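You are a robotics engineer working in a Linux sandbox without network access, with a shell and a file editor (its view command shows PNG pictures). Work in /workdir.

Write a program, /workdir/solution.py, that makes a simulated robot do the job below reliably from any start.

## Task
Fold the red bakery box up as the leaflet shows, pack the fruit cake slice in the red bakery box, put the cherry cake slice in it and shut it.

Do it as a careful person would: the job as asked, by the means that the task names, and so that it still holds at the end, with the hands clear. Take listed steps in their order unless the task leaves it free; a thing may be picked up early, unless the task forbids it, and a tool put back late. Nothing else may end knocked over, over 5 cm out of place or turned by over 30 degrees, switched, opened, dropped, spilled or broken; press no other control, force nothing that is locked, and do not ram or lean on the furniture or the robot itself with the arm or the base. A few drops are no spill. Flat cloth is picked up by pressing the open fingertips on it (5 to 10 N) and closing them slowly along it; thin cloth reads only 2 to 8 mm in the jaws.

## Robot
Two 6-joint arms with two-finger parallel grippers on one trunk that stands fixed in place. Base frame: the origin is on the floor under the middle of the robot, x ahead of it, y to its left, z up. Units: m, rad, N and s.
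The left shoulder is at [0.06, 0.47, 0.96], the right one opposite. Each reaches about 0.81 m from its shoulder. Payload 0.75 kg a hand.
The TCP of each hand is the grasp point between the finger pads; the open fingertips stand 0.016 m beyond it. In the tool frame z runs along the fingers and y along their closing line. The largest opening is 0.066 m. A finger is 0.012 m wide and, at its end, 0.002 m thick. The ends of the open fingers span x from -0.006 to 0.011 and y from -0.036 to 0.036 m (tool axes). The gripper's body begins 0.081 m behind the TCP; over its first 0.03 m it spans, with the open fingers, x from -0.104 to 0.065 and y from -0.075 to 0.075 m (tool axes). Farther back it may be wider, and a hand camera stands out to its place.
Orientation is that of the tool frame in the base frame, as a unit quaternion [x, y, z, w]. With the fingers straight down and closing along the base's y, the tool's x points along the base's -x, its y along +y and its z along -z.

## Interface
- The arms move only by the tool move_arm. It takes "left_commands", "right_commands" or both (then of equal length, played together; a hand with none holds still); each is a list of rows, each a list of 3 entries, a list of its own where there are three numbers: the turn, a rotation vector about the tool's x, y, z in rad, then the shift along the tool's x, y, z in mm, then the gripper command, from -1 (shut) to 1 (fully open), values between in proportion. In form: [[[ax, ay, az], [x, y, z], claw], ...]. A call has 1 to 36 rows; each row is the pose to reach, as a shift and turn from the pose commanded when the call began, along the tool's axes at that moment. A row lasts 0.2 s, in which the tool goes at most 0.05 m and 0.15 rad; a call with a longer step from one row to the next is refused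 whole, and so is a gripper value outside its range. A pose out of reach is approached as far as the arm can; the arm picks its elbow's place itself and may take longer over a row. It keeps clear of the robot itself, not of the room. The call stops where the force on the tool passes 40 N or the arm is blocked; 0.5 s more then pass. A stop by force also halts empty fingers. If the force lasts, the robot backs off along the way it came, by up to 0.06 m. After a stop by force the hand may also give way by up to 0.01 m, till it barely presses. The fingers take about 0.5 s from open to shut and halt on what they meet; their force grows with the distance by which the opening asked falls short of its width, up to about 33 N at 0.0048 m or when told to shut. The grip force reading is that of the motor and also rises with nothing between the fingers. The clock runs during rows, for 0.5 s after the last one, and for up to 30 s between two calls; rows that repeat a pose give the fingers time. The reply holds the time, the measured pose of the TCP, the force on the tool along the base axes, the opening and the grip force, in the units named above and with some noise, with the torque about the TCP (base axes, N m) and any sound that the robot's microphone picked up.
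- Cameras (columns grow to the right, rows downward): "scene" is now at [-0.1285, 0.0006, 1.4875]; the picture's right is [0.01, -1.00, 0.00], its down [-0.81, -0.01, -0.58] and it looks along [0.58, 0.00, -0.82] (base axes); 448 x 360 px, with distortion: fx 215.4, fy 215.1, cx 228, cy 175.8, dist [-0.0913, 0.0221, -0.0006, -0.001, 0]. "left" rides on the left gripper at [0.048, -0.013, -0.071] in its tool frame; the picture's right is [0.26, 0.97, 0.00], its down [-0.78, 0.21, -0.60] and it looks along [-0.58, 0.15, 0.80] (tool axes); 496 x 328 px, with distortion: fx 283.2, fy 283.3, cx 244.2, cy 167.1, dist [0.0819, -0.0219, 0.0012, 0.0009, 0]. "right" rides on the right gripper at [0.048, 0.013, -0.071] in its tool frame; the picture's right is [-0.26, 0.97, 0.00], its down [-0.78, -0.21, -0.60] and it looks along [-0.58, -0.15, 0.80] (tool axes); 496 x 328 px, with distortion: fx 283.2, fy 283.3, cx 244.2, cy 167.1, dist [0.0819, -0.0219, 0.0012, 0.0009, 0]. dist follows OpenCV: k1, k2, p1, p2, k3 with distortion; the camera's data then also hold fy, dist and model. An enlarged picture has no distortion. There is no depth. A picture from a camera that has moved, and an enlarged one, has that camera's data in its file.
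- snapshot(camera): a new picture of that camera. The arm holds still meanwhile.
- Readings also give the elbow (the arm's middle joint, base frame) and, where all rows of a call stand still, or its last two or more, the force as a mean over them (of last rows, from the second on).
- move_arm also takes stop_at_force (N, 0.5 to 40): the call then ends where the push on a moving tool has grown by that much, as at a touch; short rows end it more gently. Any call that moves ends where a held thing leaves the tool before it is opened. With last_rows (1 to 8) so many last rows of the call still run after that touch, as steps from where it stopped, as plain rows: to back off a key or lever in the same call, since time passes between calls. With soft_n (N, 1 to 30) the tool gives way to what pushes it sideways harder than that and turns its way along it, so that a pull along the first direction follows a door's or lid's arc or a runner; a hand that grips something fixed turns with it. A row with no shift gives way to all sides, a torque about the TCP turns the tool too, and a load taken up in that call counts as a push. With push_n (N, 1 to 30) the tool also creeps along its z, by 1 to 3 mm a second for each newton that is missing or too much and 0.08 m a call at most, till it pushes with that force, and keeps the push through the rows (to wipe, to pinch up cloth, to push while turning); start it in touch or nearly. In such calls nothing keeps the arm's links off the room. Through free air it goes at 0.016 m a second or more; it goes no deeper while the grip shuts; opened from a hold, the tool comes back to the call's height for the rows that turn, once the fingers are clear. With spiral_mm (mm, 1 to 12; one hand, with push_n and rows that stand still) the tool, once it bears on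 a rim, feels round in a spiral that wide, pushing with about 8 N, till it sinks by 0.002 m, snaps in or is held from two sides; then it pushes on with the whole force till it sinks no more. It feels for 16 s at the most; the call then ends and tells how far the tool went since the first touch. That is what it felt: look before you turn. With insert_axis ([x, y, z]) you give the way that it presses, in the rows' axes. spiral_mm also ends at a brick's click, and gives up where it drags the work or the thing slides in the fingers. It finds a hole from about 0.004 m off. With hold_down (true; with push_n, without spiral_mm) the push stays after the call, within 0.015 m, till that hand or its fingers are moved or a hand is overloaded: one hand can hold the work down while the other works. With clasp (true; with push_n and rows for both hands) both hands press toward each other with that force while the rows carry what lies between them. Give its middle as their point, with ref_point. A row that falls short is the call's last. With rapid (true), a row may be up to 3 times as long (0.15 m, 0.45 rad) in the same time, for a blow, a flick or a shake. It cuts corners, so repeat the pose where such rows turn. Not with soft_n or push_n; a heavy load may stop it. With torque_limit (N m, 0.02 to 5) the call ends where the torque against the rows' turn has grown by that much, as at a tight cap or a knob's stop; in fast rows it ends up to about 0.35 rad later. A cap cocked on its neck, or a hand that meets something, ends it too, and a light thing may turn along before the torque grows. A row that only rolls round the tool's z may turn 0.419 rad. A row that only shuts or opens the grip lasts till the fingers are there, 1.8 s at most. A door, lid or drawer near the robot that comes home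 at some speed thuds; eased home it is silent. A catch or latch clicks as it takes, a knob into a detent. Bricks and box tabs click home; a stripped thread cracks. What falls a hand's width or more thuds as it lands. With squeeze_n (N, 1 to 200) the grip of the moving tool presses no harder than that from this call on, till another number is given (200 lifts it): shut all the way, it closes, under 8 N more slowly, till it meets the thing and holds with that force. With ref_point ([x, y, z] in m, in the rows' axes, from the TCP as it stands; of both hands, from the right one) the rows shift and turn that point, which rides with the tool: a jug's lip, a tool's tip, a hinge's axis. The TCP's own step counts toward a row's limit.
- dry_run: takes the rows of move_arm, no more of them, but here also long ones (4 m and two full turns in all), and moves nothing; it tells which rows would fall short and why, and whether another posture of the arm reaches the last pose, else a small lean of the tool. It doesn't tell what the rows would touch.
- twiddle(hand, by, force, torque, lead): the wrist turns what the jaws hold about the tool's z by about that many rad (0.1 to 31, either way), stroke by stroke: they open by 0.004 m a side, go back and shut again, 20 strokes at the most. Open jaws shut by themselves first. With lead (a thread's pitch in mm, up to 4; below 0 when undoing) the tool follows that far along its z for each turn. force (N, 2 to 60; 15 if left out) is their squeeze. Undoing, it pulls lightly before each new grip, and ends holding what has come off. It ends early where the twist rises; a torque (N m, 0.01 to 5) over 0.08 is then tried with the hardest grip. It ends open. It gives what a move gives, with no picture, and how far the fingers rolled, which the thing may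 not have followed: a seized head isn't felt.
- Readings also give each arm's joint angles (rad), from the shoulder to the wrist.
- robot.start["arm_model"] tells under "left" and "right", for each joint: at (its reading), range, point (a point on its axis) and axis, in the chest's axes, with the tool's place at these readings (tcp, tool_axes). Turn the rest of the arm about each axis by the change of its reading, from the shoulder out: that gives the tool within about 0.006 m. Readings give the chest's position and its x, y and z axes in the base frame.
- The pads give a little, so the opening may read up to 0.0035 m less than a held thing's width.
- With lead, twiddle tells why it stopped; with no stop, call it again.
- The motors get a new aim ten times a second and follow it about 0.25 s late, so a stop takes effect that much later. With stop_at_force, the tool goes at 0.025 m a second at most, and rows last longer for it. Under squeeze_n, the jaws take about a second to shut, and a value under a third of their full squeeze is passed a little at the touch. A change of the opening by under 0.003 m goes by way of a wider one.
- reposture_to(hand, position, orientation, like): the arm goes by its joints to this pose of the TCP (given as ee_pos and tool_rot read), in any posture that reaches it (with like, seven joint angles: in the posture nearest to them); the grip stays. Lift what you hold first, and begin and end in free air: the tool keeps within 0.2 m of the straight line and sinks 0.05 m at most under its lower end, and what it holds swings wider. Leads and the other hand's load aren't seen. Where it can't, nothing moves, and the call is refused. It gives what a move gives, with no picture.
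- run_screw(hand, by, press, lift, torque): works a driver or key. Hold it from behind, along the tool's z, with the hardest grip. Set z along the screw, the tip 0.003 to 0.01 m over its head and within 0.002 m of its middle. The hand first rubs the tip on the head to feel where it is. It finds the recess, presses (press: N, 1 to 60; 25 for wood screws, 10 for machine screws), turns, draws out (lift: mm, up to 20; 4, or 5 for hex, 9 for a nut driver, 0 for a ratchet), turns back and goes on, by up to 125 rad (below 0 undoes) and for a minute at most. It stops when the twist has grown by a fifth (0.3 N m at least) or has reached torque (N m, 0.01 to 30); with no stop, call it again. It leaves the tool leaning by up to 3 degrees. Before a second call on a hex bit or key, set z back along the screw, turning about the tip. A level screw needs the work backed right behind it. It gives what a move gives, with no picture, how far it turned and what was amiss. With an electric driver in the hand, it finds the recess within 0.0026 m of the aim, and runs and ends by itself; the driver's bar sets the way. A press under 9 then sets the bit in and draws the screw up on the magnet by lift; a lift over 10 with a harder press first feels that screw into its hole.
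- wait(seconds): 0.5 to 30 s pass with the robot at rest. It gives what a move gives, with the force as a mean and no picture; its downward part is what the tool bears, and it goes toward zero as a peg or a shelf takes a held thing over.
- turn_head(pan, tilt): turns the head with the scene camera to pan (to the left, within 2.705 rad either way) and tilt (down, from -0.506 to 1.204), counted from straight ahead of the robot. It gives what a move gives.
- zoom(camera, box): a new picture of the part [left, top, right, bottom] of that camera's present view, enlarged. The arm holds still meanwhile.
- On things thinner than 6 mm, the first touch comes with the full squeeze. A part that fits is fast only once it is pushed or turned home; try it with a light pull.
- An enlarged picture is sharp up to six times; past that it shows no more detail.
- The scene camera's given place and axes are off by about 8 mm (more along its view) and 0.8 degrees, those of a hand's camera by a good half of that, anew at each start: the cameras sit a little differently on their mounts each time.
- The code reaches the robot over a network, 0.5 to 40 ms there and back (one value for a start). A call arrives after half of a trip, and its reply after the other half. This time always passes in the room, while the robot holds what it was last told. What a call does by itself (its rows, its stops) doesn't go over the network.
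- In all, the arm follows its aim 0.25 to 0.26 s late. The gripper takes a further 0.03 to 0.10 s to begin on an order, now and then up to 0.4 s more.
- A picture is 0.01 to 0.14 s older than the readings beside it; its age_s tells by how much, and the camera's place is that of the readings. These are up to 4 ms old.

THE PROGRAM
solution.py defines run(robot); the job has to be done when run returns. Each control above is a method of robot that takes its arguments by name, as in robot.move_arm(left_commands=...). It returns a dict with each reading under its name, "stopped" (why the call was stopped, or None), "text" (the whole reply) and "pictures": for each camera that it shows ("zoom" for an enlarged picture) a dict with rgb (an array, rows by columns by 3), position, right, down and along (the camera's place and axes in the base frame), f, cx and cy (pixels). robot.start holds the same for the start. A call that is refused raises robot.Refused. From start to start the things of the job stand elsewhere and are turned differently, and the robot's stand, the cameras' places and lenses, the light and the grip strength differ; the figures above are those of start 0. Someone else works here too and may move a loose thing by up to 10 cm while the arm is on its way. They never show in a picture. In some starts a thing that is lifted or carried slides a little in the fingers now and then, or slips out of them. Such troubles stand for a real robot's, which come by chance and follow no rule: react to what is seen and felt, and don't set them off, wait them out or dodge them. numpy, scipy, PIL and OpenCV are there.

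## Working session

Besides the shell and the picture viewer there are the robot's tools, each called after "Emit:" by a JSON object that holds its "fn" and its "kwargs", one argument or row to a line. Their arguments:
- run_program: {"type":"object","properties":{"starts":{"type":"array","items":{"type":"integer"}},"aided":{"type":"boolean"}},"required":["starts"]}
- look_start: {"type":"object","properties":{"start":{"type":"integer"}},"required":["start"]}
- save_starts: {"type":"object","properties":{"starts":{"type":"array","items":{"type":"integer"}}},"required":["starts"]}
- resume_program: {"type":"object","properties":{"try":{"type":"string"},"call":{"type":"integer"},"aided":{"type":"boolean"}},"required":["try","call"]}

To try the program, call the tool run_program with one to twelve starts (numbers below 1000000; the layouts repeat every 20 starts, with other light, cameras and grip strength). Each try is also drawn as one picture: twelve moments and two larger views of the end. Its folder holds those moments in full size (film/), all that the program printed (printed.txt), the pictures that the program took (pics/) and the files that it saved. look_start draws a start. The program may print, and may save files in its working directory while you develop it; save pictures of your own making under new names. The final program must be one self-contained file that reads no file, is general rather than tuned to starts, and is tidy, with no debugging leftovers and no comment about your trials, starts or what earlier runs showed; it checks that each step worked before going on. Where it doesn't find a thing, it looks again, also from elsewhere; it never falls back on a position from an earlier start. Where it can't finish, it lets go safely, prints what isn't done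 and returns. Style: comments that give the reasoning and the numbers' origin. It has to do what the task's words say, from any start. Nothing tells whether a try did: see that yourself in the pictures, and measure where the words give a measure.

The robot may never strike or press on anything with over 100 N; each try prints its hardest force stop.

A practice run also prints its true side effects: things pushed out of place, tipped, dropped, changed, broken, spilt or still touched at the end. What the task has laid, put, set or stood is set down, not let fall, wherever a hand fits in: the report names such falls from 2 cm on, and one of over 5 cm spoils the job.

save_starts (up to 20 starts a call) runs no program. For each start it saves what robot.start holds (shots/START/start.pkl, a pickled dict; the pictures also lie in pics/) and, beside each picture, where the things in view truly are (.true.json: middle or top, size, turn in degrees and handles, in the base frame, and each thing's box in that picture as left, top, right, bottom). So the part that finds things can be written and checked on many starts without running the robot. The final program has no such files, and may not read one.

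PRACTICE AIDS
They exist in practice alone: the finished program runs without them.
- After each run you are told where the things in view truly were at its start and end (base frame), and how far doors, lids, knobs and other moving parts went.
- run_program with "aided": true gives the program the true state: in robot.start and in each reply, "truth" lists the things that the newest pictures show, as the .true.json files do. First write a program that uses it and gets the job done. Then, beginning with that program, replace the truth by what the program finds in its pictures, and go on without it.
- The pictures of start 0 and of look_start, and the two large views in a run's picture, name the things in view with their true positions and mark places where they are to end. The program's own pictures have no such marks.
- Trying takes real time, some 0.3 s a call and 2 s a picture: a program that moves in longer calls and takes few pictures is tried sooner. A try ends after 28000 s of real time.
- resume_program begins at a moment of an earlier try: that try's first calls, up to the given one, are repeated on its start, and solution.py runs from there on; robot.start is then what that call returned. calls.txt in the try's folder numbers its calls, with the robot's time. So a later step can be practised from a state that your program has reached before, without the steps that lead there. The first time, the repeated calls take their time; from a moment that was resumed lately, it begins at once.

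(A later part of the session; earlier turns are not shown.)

```bash
cd /workdir; cat src/g_paths.py
```

```text
# --------------------------------------------------------------------------------------------- the hands' paths

# Each function yields (cost, waypoints) for the ways in which one hand could do a thing. Creased card springs back
# to about 0.6 of its bend beyond the first 12 degrees, so a panel that is to stand upright is bent to about 140.

def upright_tool(flip, lean=0., slant=0.):
    """Fingers down and closing along y, leaning towards +y and slanting about their closing line."""
    return rx(rad(lean)) @ tool_frame(-UP, [0, flip, 0]) @ ry(rad(slant * flip))


def touching(angles, name, x, y, R):
    """The place of the tips at which the shut fingers just touch a panel's outer face."""
    Q, t = frames(angles)[name]
    points = SHUT_FINGERS @ (Q.T @ R).T + [x, y, 0]
    depths = points[outside(RIMS[name], points) < 0, 2]
    return Q @ [x, y, -CARD / 2 - (depths.max() if len(depths) else 0)] + t


def pushing(angles, name, xy, R, off=0., away=0., touch=()):
    """Shut fingers on a panel's outer face, or `off` it and `away` along the tool."""
    return Way(touching(angles, name, *xy, R) - inward(angles, name) * off - R[:, 2] * away, R, -1, angles,
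               (name,) + touch)


def standing_walls(angles):
    return tuple(name for name in SIDES if angles[name] > 70) + ('front',) * (angles['inner'] > 80)


def wall_grips(angles, walls):
    """Three waypoints: over a standing wall, astride it, and shut on it at half its height."""
    for name, along, slant, flip in product(walls, (0, -12, 12, -25, 25, -50, 50), range(-50, 51, 10), (1, -1)):
        if name == 'front':
            R, p, touch = upright_tool(flip, 0, slant), np.array([along, -70.6, 29]), FRONT_WALL
            above = p + UP * 55
        else:
            R, touch = tool_frame(-UP, [flip, 0, 0]) @ ry(rad(slant)), (name,)
            p = np.array([PANELS[name].hinge[0], along, 27])
            above = p - R[:, 2] * 65
        yield .1 + abs(slant) / 40 + abs(along) / 150, [
            Way(at, R, claw, angles, touch) for at, claw in ((above, claw_for(36)), (p, claw_for(36)), (p, -1))]


FLOOR_SPOTS = [(.2 * (abs(x) + abs(y)) / 36, (x, y)) for x, y in product((0, -36, 36), repeat=2)]


def hold_paths(spots, states, walls=()):
    """The box slides at a touch, so one hand holds it: by pressing on its floor, or by a wall."""
    for R, (cost, xy) in product(orientations(), spots):
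        p = np.array([*xy, CARD - (SHUT_FINGERS @ R[2]).min()])
        yield cost + tilt_of(R) / 40, ([Way(p - R[:, 2] * away, R, -1, states[0], ('table',)) for away in (70, 12)]
                                       + [Way(p, R, -1, angles, ('table',)) for angles in states])
    for cost, ways in wall_grips(states[0], walls):
        yield cost, ways + [ways[2]._replace(angles=angles) for angles in states[1:]]


def move_paths(angles, goal):
    """The box is led by a standing wall. While it is flat a fingertip slides it, without turning it."""
    walls = standing_walls(angles)

    def along(way, t):
        return way._replace(p=placed(way.p, goal * t), R=rz(goal[2] * t) @ way.R, carried=goal * t)

    for cost, ways in wall_grips(angles, walls) if walls else hold_paths([(0, (0, 30)), (.2, (0, 0))], [angles]):
        yield cost, ways + [along(ways[2], t) for t in (.33, .67, 1)] + [along(way, 1) for way in ways[1::-1]]


def survey_paths(angles, spot):
    """Poses from which a hand's camera looks at a spot of the flat box."""
    for R, distance in product(orientations((0, 15, 30, 45)), (230, 320)):
        ray = R @ unit([-.46, 0, .89])  # the part of the camera's view that the fingers leave free
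        if ray[2] < -.55:
            p = np.array([*spot, 0]) - ray * distance - R @ [45, 0, -87]
            yield tilt_of(R) / 30 + 4 * max(0, ray[2] + .75) + (distance - 230) / 90, [Way(p, R, 1, angles)] * 2


# The free edge by which a flat panel is lifted, and the direction from there to its crease.
FREE_EDGE = {'sideR': ((127.8, 0), (-1, 0, 0)), 'sideL': ((-127.8, 0), (1, 0, 0)), 'inner': ((0, -181.2), (0, 1, 0))}


def lift_paths(angles, name, rise, sweep):
    """No finger gets under flat card, but a rubber pad pressed against the cut edge carries it up by friction.

    The jaws are open, with the rear finger's pad at the edge. `rise` holds the states while the pad carries it.
    In `sweep` the fingertip has got behind the panel and bends it: state, depth behind the edge, opening, and
    the share of the extra lean that makes room for the other hand."""
    xy, d = map(np.array, FREE_EDGE[name])
    touch = ('table',) + family('front' if name == 'inner' else name)
    for along, slant, flip in product((0, -18, 18, -42, 42), (0, -8, 8, -16, 16), (1, -1)):
        for more_lean, more_slant in ((0, 0), (12, 0), (24, 0)) + ((0, 14), (14, 14)) * (slant != 0):
            def way(state, depth=0., width=50., share=0., back=0., up=0., floor=False):
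                lean = rad(8 + more_lean * share)  # lifts the leading finger off the card
                ahead = d * np.cos(lean) + UP * np.sin(lean)
                R = tool_frame(d * np.sin(lean) - UP * np.cos(lean), ahead * flip)
                R = R @ ry(rad(slant + np.sign(slant) * more_slant * share))
                depth -= 3 * (name == 'inner' and abs(along) > 24)  # the tabs stand out
                p = on_panel(state, name, *(xy + d[:2] * depth + np.abs(d[1::-1]) * along), -CARD / 2)
                p = p * [1, 1, not floor] + ahead * width / 2 - d * back + UP * (up + 5 * abs(R[2, 0]))
                return Way(p, R, claw_for(width), state, touch)

            yield abs(slant) / 10 + abs(along) / 50 + (more_lean + more_slant) / 40, (
                [way(angles, back=back, up=up, floor=True) for back, up in ((8, 60), (7, 10), (4, 0), (0, 0))]
                + [way(state) for state in rise] + [way(*step) for step in sweep]
                + [way(*sweep[-1], back=8), way(*sweep[-1], back=10, up=45)])


def ear_paths(angles, name):
    """A fingertip pushes an upright ear round, far past square, and comes back with it."""
    xy = np.sign(PANELS[name].outline[1]) * [108, 109]
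    states, rest = between_states(angles, bent(angles, **{name: 138}), 7), bent(angles, **{name: 70})
    for R in orientations((0, 12, 22, 30, 37, 44)):
        first, last = [inward(state, name) @ R[:, 2] for state in (states[0], states[-1])]
        if first > -.8 and last > -.45:
            yield 2 * max(0, .2 - last) + tilt_of(R) / 40, (
                [pushing(angles, name, xy, R, 14, 60), pushing(angles, name, xy, R, 12)]
                + [pushing(state, name, xy, R) for state in states]
                + [pushing(rest, name, xy, R, 8), pushing(rest, name, xy, R, 12, 55)])


def roll_paths(angles):
    """One finger rolls the inner layer over and down while the other backs the front wall from outside."""
    roll, front = angle_of(angles, 'roll'), angles['front']
    for x, slant, flip in product((-35, 35), range(-30, 31, 10), (1, -1)):
        def way(front, roll, lean, width=None, back=0., up=0., push=0.):
            state, R = bent(angles, front=front, roll=roll), upright_tool(flip, lean, slant)
            ahead, leading = R[:, 1] * flip, on_panel(state, 'inner', x, -176, -CARD / 2) + [0, -back, up]
            width = (leading[1] + 75.5) / ahead[1] if width is None else width
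            return Way(leading - ahead * width / 2, R, claw_for(width), state, ('table',) + FRONT_WALL, -UP * push)

        yield 1.2 + abs(slant) / 30, [
            way(front, roll, 20, 54, 22, 50), way(front, roll, 20, 54, *((18, 0) if front + roll < 120 else (0, 18))),
            way(80, roll + 10, 20, 54, 2), way(90, max(65, roll + 18), 20, 54, push=2),
            way(90, max(100, roll + 24), 20, push=5), way(90, 125, 18, push=6), way(90, 145, 12, push=6),
            way(90, 162, 3, push=6), way(90, 180, 0, push=4), way(90, 180, 0, 30, -10), way(90, 180, 0, 30, -10, 55)]


def tip_paths(angles):
    """The lid is too heavy for a pad's friction. So the empty tray is tipped over on to it, the table bends the
    back crease, and the lid comes up as the tray is set down again."""
    crease, rest = np.array([0, 74, CARD / 2]), bent(angles, back=36)
    for cost, ways in wall_grips(angles, ('front',)):
        held = ways[2]
        tipped = [held._replace(p=crease + rx(-rad(t)) @ (held.p - crease), R=rx(-rad(t)) @ held.R, angles=FLAT,
                                force=-UP * min(8, t / 3)) for t in np.linspace(0, 97, 7)[1:]]
        seated = [held._replace(R=rx(rad(t)) @ held.R, angles=rest, force=-UP * 10) for t in (0, 8, 8)]
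        yield cost, ways + tipped + tipped[-2::-1] + seated + [way._replace(angles=rest) for way in ways[::-1]]


def lean_paths(angles):
    """A fingertip leans the lid forward from behind, which sets it steeper and starts its own crease."""
    steps = ((52, 4), (65, 12), (72, 25), (78, 37), (83, 47), (72, 40), (56, 28), (42, 19))
    states = [angles] + [bent(angles, back=back, lid=max(lid, angles['lid'])) for back, lid in steps]
    for R, x in product(orientations((30, 40, 50), range(225, 316, 15)), (0, -20, 20)):
        def way(state, *clear):
            return pushing(state, 'flap', (x, 270), R, *clear, touch=('lid',))

        yield abs(tilt_of(R) - 42) / 30 + abs(R[0, 2]) + abs(x) / 50, (
            [way(angles, 14, 55), way(angles, 12)] + [way(state) for state in states]
            + [way(states[-1], 12), way(states[-1], 16, 55)])


def pinch_paths(name, xy, states, slants, width):
    """The jaws take a panel of the lid from beyond the lid's end, and turn with it through these states."""
    for slant, flip in product(slants, (1, -1)):
        grip = tool_frame(rz(rad(slant)) @ [0, -1, 0], UP * flip)

        def way(state, claw, away=0.):
            R = frames(state)[name][0] @ grip
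            return Way(on_panel(state, name, *xy) - R[:, 2] * away, R, claw, state, (name, 'lid'))

        yield abs(slant) / 40, ([way(states[0], claw_for(width), away) for away in (65, 0)]
                                + [way(state, -1) for state in states]
                                + [way(states[-1], claw_for(width), away) for away in (0, 50)])


def twist_paths(angles, wing):
    """The wrist's roll gives a pinched wing its first bend."""
    side = np.sign(PANELS[wing].hinge[0])
    for extra, back in ((-1.5, angles['back']), (-.7, 80)):
        states = between_states(angles, bent(angles, back=back, **{wing: 112}), 6)
        states += between_states(states[-1], bent(angles, **{wing: 56}), 3)[1:]
        for cost, ways in pinch_paths(wing, (101 * side, 232), states, -side * np.arange(10, 41, 5), 30):
            yield cost + extra, ways


def clamp_paths(angles, wing):
    """The jaws squeeze a wing flat against the lid, after which it rests a little past square and clears the wall."""
    out = np.array([np.sign(PANELS[wing].hinge[0]), 0, 0])
    for flip, (extra, steeper) in product((1, -1), ((-1.5, 8), (-.7, 35))):
        def way(state, tilt=0., width=None, off=0., away=0.):
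            # The pads stand astride the crease, on the two outer faces, 28 mm from it.
            half, F = rad(180 - state[wing]) / 2, frames(state)['lid'][0]
            c, s = np.cos(half), np.sin(half)
            R = rx(-rad(tilt)) @ tool_frame(-F[:, 1], F @ (UP * c + out * s) * flip)
            p = on_panel(state, 'lid', 72 * out[0], 233) + F @ (UP * s - out * c) * (28 * c - CARD / 2 * s - 5 - off)
            return Way(p - R[:, 2] * away, R, claw_for(56 * s + CARD * c if width is None else width), state,
                       (wing, 'lid') + ('flap',) * (off == 0))

        def at(angle):
            return bent(angles, back=min(88, angles['back'] + steeper), **{wing: angle})

        rest = bent(angles, **{wing: 96})
        yield extra, [way(angles, 10, 64, 32, 50), way(angles, 10, 64, 32), way(angles, 10, 64),
                      way(at(angles[wing]), 10), way(at(100), 7), way(at(125), 3), way(at(150)), way(at(172), 0, 0),
                      way(at(140), 2), way(at(105), 7, 50), way(rest, 7, 62, 30), way(rest, 7, 62, 30, 60)]


def flap_paths(angles):
    """The pinched flap is stood up while the lid lies back on the table; then the lid is led up again by it.

    The lid has no catch. The flap is creased only lightly, so that its spring wedges it behind the front wall."""
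    def state(back, lid, flap):
        return bent(angles, back=back, lid=lid, flap=flap)

    states = between_states(angles, state(0, 0, 90), 5) + [
        state(0, 0, 106), state(20, 2, 70), state(48, 8, 50), state(74, 14, 36), state(54, 10, 44), state(36, 6, 52)]
    for x in (0, -15, 15):
        for cost, ways in pinch_paths('flap', (x, 291), states, (0, -10, 10, -20, 20), 36):
            yield cost + abs(x) / 60, ways


# The slices lie side by side along y, 12 mm apart: that leaves room for a finger on either side of each, and for
# the wings. They are carried no higher than it takes to pass over the 54 mm walls.
SLICE_X, SLICE_Y, CARRY_HEIGHT = 30., 2., 68.


def grasps(angles, kind, pose, z):
    """Ways to take a slice across its width and lift it, and the tool's slant and height on the slice."""
    for lean, slant, flip in product((0, -6, 6, -12, 12), (0, -12, 12, -22, 22, -30, 30), (1, -1)):
        R, height, touch = rz(pose[2]) @ upright_tool(flip, lean, slant), 8 + abs(lean) / 6, (kind, 'board', 'floor')
        p = np.array([*pose[:2], z + height])
        ways = [Way(p - R[:, 2] * 70, R, 1, angles), Way(p, R, 1, angles, touch + SIDES),
                Way(p, R, -1, angles, touch), Way(p + UP * 28, R, -1, angles, touch)]
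        yield abs(lean) / 10 + abs(slant) / 40, ways, upright_tool(flip, 0, slant), height


def pack_paths(angles, kind, pose, z, places):
    """A slice is taken at `pose` (in the box frame), carried over the wall and set down at one of the x `places`."""
    for (cost, ways, grip, height), turn, x in product(grasps(angles, kind, pose, z), (90, -90), places):
        R, down = rz(rad(turn)) @ grip, np.array([x, SLICE_Y, CARD + height - 2])
        over = np.array([x, SLICE_Y, CARRY_HEIGHT + height])
        # Farther out than 165 mm, the half diagonals of box and slice, the slice passes the box at any height.
        share = min(1, 165 / norm(pose[:2]))
        near = np.r_[pose[:2] * share, over[2]]
        halfway = blend(ways[3], (over, R), 1 - share)[1]
        touch, free = SIDES + ('fruit', 'cherry'), claw_for(SLICE[1] + 7)
        yield cost, ways + [Way(near, halfway, -1, angles), Way(over, R, -1, angles), Way(down, R, -1, angles, touch),
                            Way(down + UP * 2, R, free, angles, touch), Way(over + UP * 10, R, free, angles)]


def drag_paths(angles, kind, pose, z, away, distance):
    """A slice beyond the reach of an upright hand is drawn nearer, with both fingertips hooked behind it."""
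    for tilt, depth, flip, upright in product(range(15, 56, 5), (12, 8, 5), (1, -1), (0, 15, 30)):
        def way(tilt, drawn, back=0.):
            R = tool_frame(away * np.sin(rad(tilt)) - UP * np.cos(rad(tilt)), np.cross(UP, away) * flip)
            fingers = SHUT_FINGERS @ R.T
            hook = -(fingers[fingers[:, 2] < depth] @ away).min()
            p = np.array([*pose[:2], z + SLICE[2] - depth]) + away * (SLICE[1] / 2 + hook - drawn)
            return Way(p - R[:, 2] * back, R, claw_for(60), angles, (kind, 'board'))

        last = max(15, tilt - upright)
        yield tilt / 50 + (12 - depth) / 4 + upright / 60, [
            way(tilt, -7, 60), way(tilt, -7), way(tilt, 0), way((tilt + last) / 2, distance / 2), way(last, distance),
            way(last, distance - 8), way(last, distance - 8, 50)]


def stand_states(angles):
    """The states while the lid is pushed upright by its flap, waypoint for waypoint."""
    steps = ((52, 13, 3), (64, 19, 6), (72, 25, 8)) + ((78, 32, 9),) * 4
    return [angles] * 3 + [bent(angles, back=max(back, angles['back']), lid=max(lid, angles['lid']),
                                flap=angles['flap'] + flap) for back, lid, flap in steps]


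def stand_paths(states):
    for R, x in product(orientations((30, 40, 48), range(210, 316, 15)), (-30, 0, 30)):
        yield abs(tilt_of(R) - 40) / 30 + abs(R[0, 2]) / 2 + abs(x) / 100, [
            pushing(state, 'flap', (x, 288), R, *clear, touch=('lid',))
            for state, clear in zip(states, [(18, 55), (16, 0)] + [()] * 8)]


def steady_paths(states):
    """The jaws hold the front wall till the lid stands, and lean out from under the flap as they leave."""
    steps = ([(0, 36, -70.6, 88, 0), (0, 36, -70.6, 33, 0)] + [(0, 0, -70.6, 33, 8)] * 5
             + [(8, 40, -68, 35, 0), (32, 44, -70, 55, 0), (36, 44, -108, 100, 0)])
    for x, slant, flip, keep in product((0, -12, 12), range(-30, 31, 10), (1, -1), (0, 1)):
        yield abs(slant) / 40 + abs(x) / 60, [
            Way(np.array([x, y, z]), upright_tool(flip, lean, slant * (keep or not lean)), claw_for(width), state,
                FRONT_WALL, -UP * push) for (lean, width, y, z, push), state in zip(steps, states)]


# Back, lid and flap, and the push on the flap. Its tip has to be inside the front wall when the lid is at 72.
TUCK = ((86, 36, 75, 1), (88, 48, 88, 3), (88, 58, 100, 4), (88, 66, 108, 4), (88, 72, 106, 3), (88, 78, 104, 2))


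def press_ways(angles, x, R):
    """Shut fingers press the lid home, near its front edge."""
    shut, p = bent(angles, back=90, lid=90, flap=90), np.array([x, -42, 54 - (SHUT_FINGERS @ R[2]).min()])
    return [Way(p + UP * up, R, -1, state, ('lid', 'flap'), -UP * push)
            for up, state, push in ((52, angles, 0), (28, angles, 0), (0, shut, 7), (0, shut, 7), (55, shut, 0))]


def press_paths(angles):
    for R in orientations((0, 12, 24, 36)):
        yield tilt_of(R) / 40, press_ways(angles, 0, R)


def tuck_paths(angles):
    """With the jaws astride the flap's crease, the front finger presses the flap in while the rear one brings the
    lid down."""
    states = [bent(angles, back=back, lid=lid, flap=flap) for back, lid, flap, _ in TUCK]
    for x, slant, lean, flip in product((-25, 0, 25), range(-30, 31, 10), (18, 26), (1, -1)):
        R = upright_tool(flip, lean, slant)

        def way(state, push=0., up=0., off=0.):
            p = on_panel(state, 'flap', x, 288, -CARD / 2 - 1 - off) + R[:, 1] * flip * 16 + UP * up
            return Way(p, R, claw_for(32), state, ('flap', 'lid') + FRONT_WALL, inward(state, 'flap') * push)

        yield abs(slant) / 40 + abs(x) / 60, (
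            [way(angles, 0, 45), way(angles, 0, 14), way(angles, 1), way(angles, 1)]
            + [way(state, step[3]) for state, step in zip(states, TUCK)]
            + [way(states[-1], 0, 4, 9), way(states[-1], 0, 40, 9)] + press_ways(states[-1], x, R))


def backstop_paths(states):
    """Shut fingers stand behind the back wall, or the tuck would push the box away."""
    for R in orientations((15, 25, 35), range(225, 316, 15)):
        fingers = SHUT_FINGERS @ R.T
        y = 75.5 - fingers[fingers[:, 2] < 26, 1].min()

        def way(state, off=0., up=0., push=0.):
            p = np.array([0, y + off + 51 * np.cos(rad(state['back'])), 28 + up])
            return Way(p, R, -1, state, ('back', 'lid'), np.array([0, -push, 0]))

        yield abs(tilt_of(R) - 25) / 30 + abs(R[0, 2]), (
            [way(states[0], 30, 50)] * 3 + [way(states[3], 8)] + [way(state, push=2) for state in states[4:9]]
            + [way(state, 2) for state in states[9:-1]] + [way(states[-1], 25, 60)])
```

```bash
cd /workdir; sed -n 1,330p src/h_job.py
```

```text
# ------------------------------------------------------------------------------------------------------ the job

# Places (x, y, degrees) where both arms reach the box well for each kind of step; the search begins there.
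GOOD_PLACE = {'sideR': (395, 125, 25), 'sideL': (405, 100, 18), 'front': (380, 100, 4), 'lid': (370, 80, 0),
              'pack': (360, 50, 0)}
TABLE_VIEW = ((200, -520), (860, 640), 4.)  # all of the table that an arm could reach, and the scale to draw it at


class Job(Rig):

    def __init__(self, robot):
        super().__init__(robot)
        self.holder = self.worker = self.board = None  # the options that the hands are at; the board's pose
        self.slices = {}  # the pose and the height of the ground of each slice that has been seen
        self.done = set()  # steps that leave nothing to be measured later

    # Finding things

    def begin(self):
        """Finds the flat box and the room, and learns each arm's errors from two views of the box."""
        for hand in HANDS:
            self.calibrate(hand, self.robot.start['pictures'][hand])
        picture = self.robot.start['pictures']['scene']
        for pan in (None, 0, .35, -.35):
            if pan:
                self.take(self.robot.turn_head(pan=pan, tilt=.95))
            if pan is not None:
                picture = self.snapshot('scene')
                self.scene = {k: v for k, v in picture.items() if k != 'rgb'}
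            view = TopView(self.world.camera('scene', picture), *TABLE_VIEW)
            self.world.x[BOX], seen, belied = view.find_box(FLAT, np.r_[view.xy.mean((0, 1)), 0], 180)
            if pan is None:
                self.see_room(picture)
                self.park()
            elif seen > .5 and belied < .15:
                break
        else:
            raise Stuck('the flat box is not in view')
        self.look('scene')
        for first, spots in ((True, ((20, 90), (0, -70))), (False, ((60, -20), (-60, -30)))):
            options = [self.planner.options([h], survey_paths(FLAT, spot), 0) for h, spot in zip(HANDS, spots)]
            try:
                options = self.planner.pair(*options, together=True, least=40)[1]
            except Stuck:
                options = [self.planner.best(options[0] or options[1])]
            self.ready(*options, parked=set(HANDS) - {o.hand for o in options})
            self.check_box()
            for option in options:
                name, shot, q = self.picture(option.hand)
                if first:
                    self.calibrate(name, shot)
                self.world.fit(name, shot, q, 15)
        self.look('scene')
        self.see_room(picture)
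        self.done.add('begin')

    def park(self):
        self.ready(parked=HANDS)

    def see_room(self, picture):
        view, blocks = TopView(self.world.camera('scene', picture), *TABLE_VIEW), self.planner.blocks
        known = view.cover(card_polygons(self.world.angles()), self.world.pose)
        board, seen, _ = view.find_board()
        if seen > .4:
            self.board = board
            blocks['board'] = Block(footprint(BOARD, board), BOARD[2] + SLICE[2] * (not self.slices), 0)
            known |= view.cover([cuboid((*BOARD[:2], 30))], board)
        self.planner.table = view.find_table(known)
        leaflet = view.find_leaflet(known)
        if leaflet is not None:
            blocks['leaflet'] = Block(leaflet, 300, .25)  # a card on a stand that leans back by 14 degrees

    def find_box(self, span=24, sure=False):
        """Looks for the box near its place; gives how far off it was. `sure` leaves it unless that place is belied."""
        world, picture = self.world, self.picture('scene', 85)
        pose, angles = world.pose, world.angles()
        view = TopView(world.camera(*picture), pose[:2] - 360, pose[:2] + 420, 2.5)
        found, seen, belied = view.find_box(angles, pose, span)
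        change = pose_change(relative(pose, found))
        if sure and (~view.red & ~view.dark)[view.cover(card_polygons(angles), pose)].mean() < belied + .06:
            return 0.
        if change > 8 and seen > .2:
            world.x[BOX] = found
            world.box_may_have_moved(6)
            self.goal.clear()
        world.fit(*picture)
        return change

    def check_box(self):
        if self.find_box(sure=True) > 15:
            raise Displaced('the box has been moved')

    def measure(self, creases, expected, loose=False):
        """Measures the creases that a step has bent. `loose` says that no hand held the box meanwhile."""
        world, before = self.world, self.world.angles()
        # Any panel that stands may have been nudged.
        world.P[ANGLES, ANGLES] += np.diag([4. * (before[name] > 20) for name in CREASES])
        world.box_may_have_moved(4)
        world.expect({n: a for n, a in expected.items() if a != before[n]}, 5)
        if loose:
            self.find_box()
        hands = [o.hand for o in (self.worker, self.holder) if o]
        pictures = [self.picture(name) for name in ['scene'] + hands]
        undone = bent(expected, **{c: angle_of(before, c) for c in creases})
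        for again in (False, True):
            silhouettes = [Silhouette(world.camera_in_box(*picture), expected, creases) for picture in pictures]
            best, score = best_angles(silhouettes, expected, creases)
            # If the hand hides the difference between done and not done, it is taken out of the way.
            clear = score(best) - min(score(undone), score(expected)) > 500
            if again or clear or not self.worker or max(abs(undone[n] - expected[n]) for n in CREASES) < 25:
                break
            self.ready(parked=[self.worker.hand])
            pictures.append(self.picture('scene'))
        world.expect({n: best[n] for c in creases for n in (('top', 'inner') if c == 'roll' else (c,))}, 4)
        for picture in pictures:
            world.fit(*picture, 12)

    def in_box(self, pose):
        return relative(self.world.pose, pose)

    def find_slice(self, kind, near):
        """Looks for a slice near a place, then on all of the table, then from a hand's camera."""
        world = self.world
        for source in ('near', 'all', 'right', 'left'):
            if source in HANDS:
                try:
                    paths = survey_paths(world.angles(), self.in_box(np.r_[near, 0])[:2])
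                    self.ready(self.planner.best(self.planner.options([source], paths, 0)), parked=[OTHER[source]])
                except Stuck:
                    continue
                camera = world.camera(source, self.snapshot(source), self.q[source])
            else:
                camera = world.camera('scene', self.zoom(near, 50 if source == 'near' else 130))
            view = TopView(camera, *(TABLE_VIEW[:2] if source == 'all' else (near - 160, near + 160)), 2.5, 25)
            evidence, pose, z = view.cake(kind) * (outside(self.planner.table, view.xy) < 20), np.r_[near, 0], BOARD[2]
            for span, step in ((90, 10), (6, 3)):
                pose, seen, belied = view.search(evidence, [cuboid(SLICE, z)], pose, span, step)
                z = self.ground(pose)
            if seen > .4 and belied < .35:
                self.slices[kind] = fit_slice(camera, pose, z)[0], z
                self.planner.blocks[kind] = Block(footprint(SLICE, self.slices[kind][0]), z + SLICE[2], 0)
                return self.slices[kind]
        raise Stuck(f'the {kind} cake slice is not in view')

    def ground(self, pose):
        if self.board is not None and outside(footprint(BOARD, self.board), pose) < 0:
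            return BOARD[2]
        return CARD * (outside(RIMS['floor'], self.in_box(pose)) < 0)

    # Holding and moving the box

    def bear(self, option, press):
        """Presses on the box's floor till the reading shows it; gives the force that had to be asked for."""
        hand, asked = option.hand, press
        for _ in range(3):
            self.follow({hand: [option.ways[2]._replace(force=-UP * asked)]})
            missing = press - self.borne(hand)
            if missing < 3:
                break
            asked += min(1.2 * missing, 10)
        self.touched(hand, CARD)
        return asked

    def let_go(self):
        holder, self.holder = self.holder, None
        if holder:
            self.follow({holder.hand: holder.ways[2::-1]})

    def move_box(self, option):
        hand, ways, world = option.hand, option.ways, self.world
        self.let_go()
        self.ready(option, parked=[OTHER[hand]])
        self.check_box()
        self.look(hand)
        self.do(option, 1, 2)
        slid, force = ways[2].touch[0] == 'table', ZERO
        if slid:
            force = -UP * self.bear(option, 15) + unit(ways[5].p - ways[2].p) * 5
        else:
            self.grip(hand, -1)
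        p0, R0 = self.tips(hand)
        self.follow({hand: [way._replace(force=force) for way in ways[3:6]]}, 12, .08)
        p1, R1 = self.tips(hand)
        self.do(option, 6, None)
        turn = 0 if slid else rotvec(R1 @ R0.T)[2]
        world.x[BOX] += np.r_[(rz(world.pose[2]) @ (p1 - rz(turn) @ p0))[:2], turn]
        world.box_may_have_moved(8)
        self.goal.clear()
        self.find_box()
        self.look(hand)

    def places(self, good_place, rim):
        """Places with room for the box and a free way to them, those near the good one first."""
        planner, here, angles = self.planner, self.world.pose, self.world.angles()
        now, tried = outline(angles)[::2], []
        least = min(5, planner.room(here, now) - 3)
        turns = rad(np.arange(-20, 61, 6)) if standing_walls(angles) else [here[2]]
        grid = np.array(list(product(range(310, 480, 10), range(0, 240, 10), turns)))
        for pose in grid[np.argsort(pose_change(grid - [*good_place[:2], rad(good_place[2])]))]:
            if (all(pose_change(pose - other) > 24 for other in tried) and planner.room(pose, rim) > 10
                    and all(planner.room(here + (pose - here) * t, now) > least for t in (.2, .4, .6, .8))):
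                tried.append(pose)
                yield pose

    def arrange(self, choose, states, good_place, good=3.):
        """choose() gives a cost and the hands' options. Where these are poor, the box is moved to a better place."""
        world, planner, rim = self.world, self.planner, np.vstack([outline(state)[::2] for state in states])

        def rate(pose):
            kept, world.x[BOX] = world.pose, pose
            try:
                return choose()
            except Stuck:
                return np.inf, None
            finally:
                world.x[BOX] = kept

        for moves in range(4):
            here = world.pose
            cost, options = rate(here)
            cost = cost if planner.room(here, rim) > 3 else np.inf
            if cost < good + moves:
                return options
            least, lead = cost - .7, None
            for pose in islice(self.places(GOOD_PLACE[good_place], rim), 12):
                there = rate(pose)[0]
                if there < least:
                    try:
                        lead = planner.best(planner.options(HANDS, move_paths(world.angles(), relative(here, pose)), .5))
                    except Stuck:
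                        continue
                    least = there
                    if least < good - .3:
                        break
            if lead is None:
                break
            self.move_box(lead)
        options = rate(world.pose)[1]
        if options is None:
            raise Stuck('there is no place for the box at which the hands reach it')
        return options

    def prepare(self, paths, good_place, press=15., spots=FLOOR_SPOTS, walls=None, good=3., upto=None):
        """Chooses a working hand and a holding one, holds the box and brings the worker to its first waypoint."""
        planner, paths, here = self.planner, list(paths), self.world.pose
        states = [way.angles for way in paths[0][1][:upto]]
        states = [states[0], states[len(states) // 2], states[-3], states[-1]]
        walls = standing_walls(states[0]) if walls is None else walls
        paths, holds = Paths(paths), Paths(hold_paths(spots, states, walls))

        def choose():
            workers, old = planner.options(HANDS, paths), self.holder
            holders = planner.options({OTHER[option.hand] for option in workers}, holds, 0)
            if old and np.array_equal(self.world.pose, here) and (
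                    old.ways[2].touch[0] in walls or any(norm(old.ways[2].p[:2] - xy) < 1 for _, xy in spots)):
                staying = old.ways[:2] + [old.ways[2]._replace(angles=state) for state in states]
                holders = planner.options([old.hand], [(-1., staying)], 0) + holders
            return planner.pair(workers, holders, upto=upto)

        worker, holder = self.arrange(choose, states, good_place, good)
        self.worker = worker
        if self.holder and holder.ways[1] is self.holder.ways[1]:
            self.ready(worker)
        else:
            self.let_go()
            self.ready(worker, holder)
            self.check_box()
            self.look(worker.hand, holder.hand)
            self.do(holder, 1, 2)
            self.holder = holder
            if holder.ways[2].touch[0] == 'table':
                self.bear(holder, press)
            else:
                self.grip(holder.hand, -1)
                self.follow({holder.hand: [holder.ways[2]._replace(force=-UP * 8)]})
            self.world.box_may_have_moved(3)
        self.look(worker.hand)
        return worker

    def prepare_alone(self, make_paths, good_place, good=3.):
        """The same for one hand, with the other parked. The paths may depend on where the box is."""
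        def choose():
            option = self.planner.best(self.planner.options(HANDS, make_paths(), .5))
            return option.cost, option

        worker = self.worker = self.arrange(choose, [self.world.angles()], good_place, good)
        self.let_go()
        self.ready(worker, parked=[OTHER[worker.hand]])
        self.check_box()
        return worker

    # Folding

    def lift(self, name, rise, sweep, press, good_place, walls=None):
        """Lifts a flat panel by its edge and bends it; False if the pad has plainly lost the edge."""
        angles, d = self.world.angles(), np.array(FREE_EDGE[name][1], float)
        spots = [(cost + abs(y) / 60, d[:2] * x + d[1::-1] * y)
                 for cost, x in ((.4, 55), (0, 30), (0, 0), (.1, -30)) for y in (0, 30, -30)]
        option = self.prepare(lift_paths(angles, name, rise, sweep), good_place, 17, spots, walls)
        hand, ways, risen = option.hand, option.ways, 4 + len(rise)
        self.do(option, 1, 2)
        self.look(hand)
        claw, free_width, free_force = ways[2].claw, self.width(hand), self.borne(hand)
        for depth in 1.8 * np.arange(1, 6):  # the rear fingertip feels for the table, just outside the edge
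            self.follow({hand: [ways[2]._replace(p=ways[2].p - UP * depth)]}, 5)
            if self.borne(hand) > max(free_force, 3) + 3:
                break
        self.touched(hand, 0, opening(claw))
        start, slide = self.q[hand], d * ((ways[3].p - self.tips(hand)[0]) @ d + 4)
        for steps in [((.5, 0), (1, .3), (1, .7), (1, 1), (1, 1))] + [((1, 1), (1, 1))] * 2:
            self.creep(hand, start, [(slide * way, d * press * part, claw) for way, part in steps], 1)
            if self.width(hand) > free_width + .7:  # the push on the edge shows as a slight spreading of the jaws
                break
            slide = slide + d * 2.5
        self.creep(hand, start, [(slide + way.p - ways[3].p, d * press, claw) for way in ways[4:risen]], -1)
        if name in SIDES and angles[name] < 15 and self.width(hand) < free_width + .3:
            self.follow({hand: [ways[0]._replace(p=self.tips(hand)[0] + UP * 30)]})
            return False
        self.do(option, risen, risen + 5)
        self.wait(6)  # a crease takes some seconds to set
        self.do(option, risen + 5, None)
        return True

    def raise_side(self, name):
        angles = self.world.angles()
        rise = [bent(angles, **{name: a}) for a in (9, 19, 30, 42) if a > angles[name]] or [angles]
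        sweep = [(bent(angles, **{name: a}), *rest) for a, *rest in (
            (60, 10, 48, .3), (80, 16, 42, .6), (100, 16, 36, .8), (122, 14, 30, 1), (146, 12, 30, 1),
            (120, 14, 30, 1), (95, 16, 36, 1), (74, 16, 40, 1))]
        lifted = self.lift(name, rise, sweep, 4, name, walls=())
```

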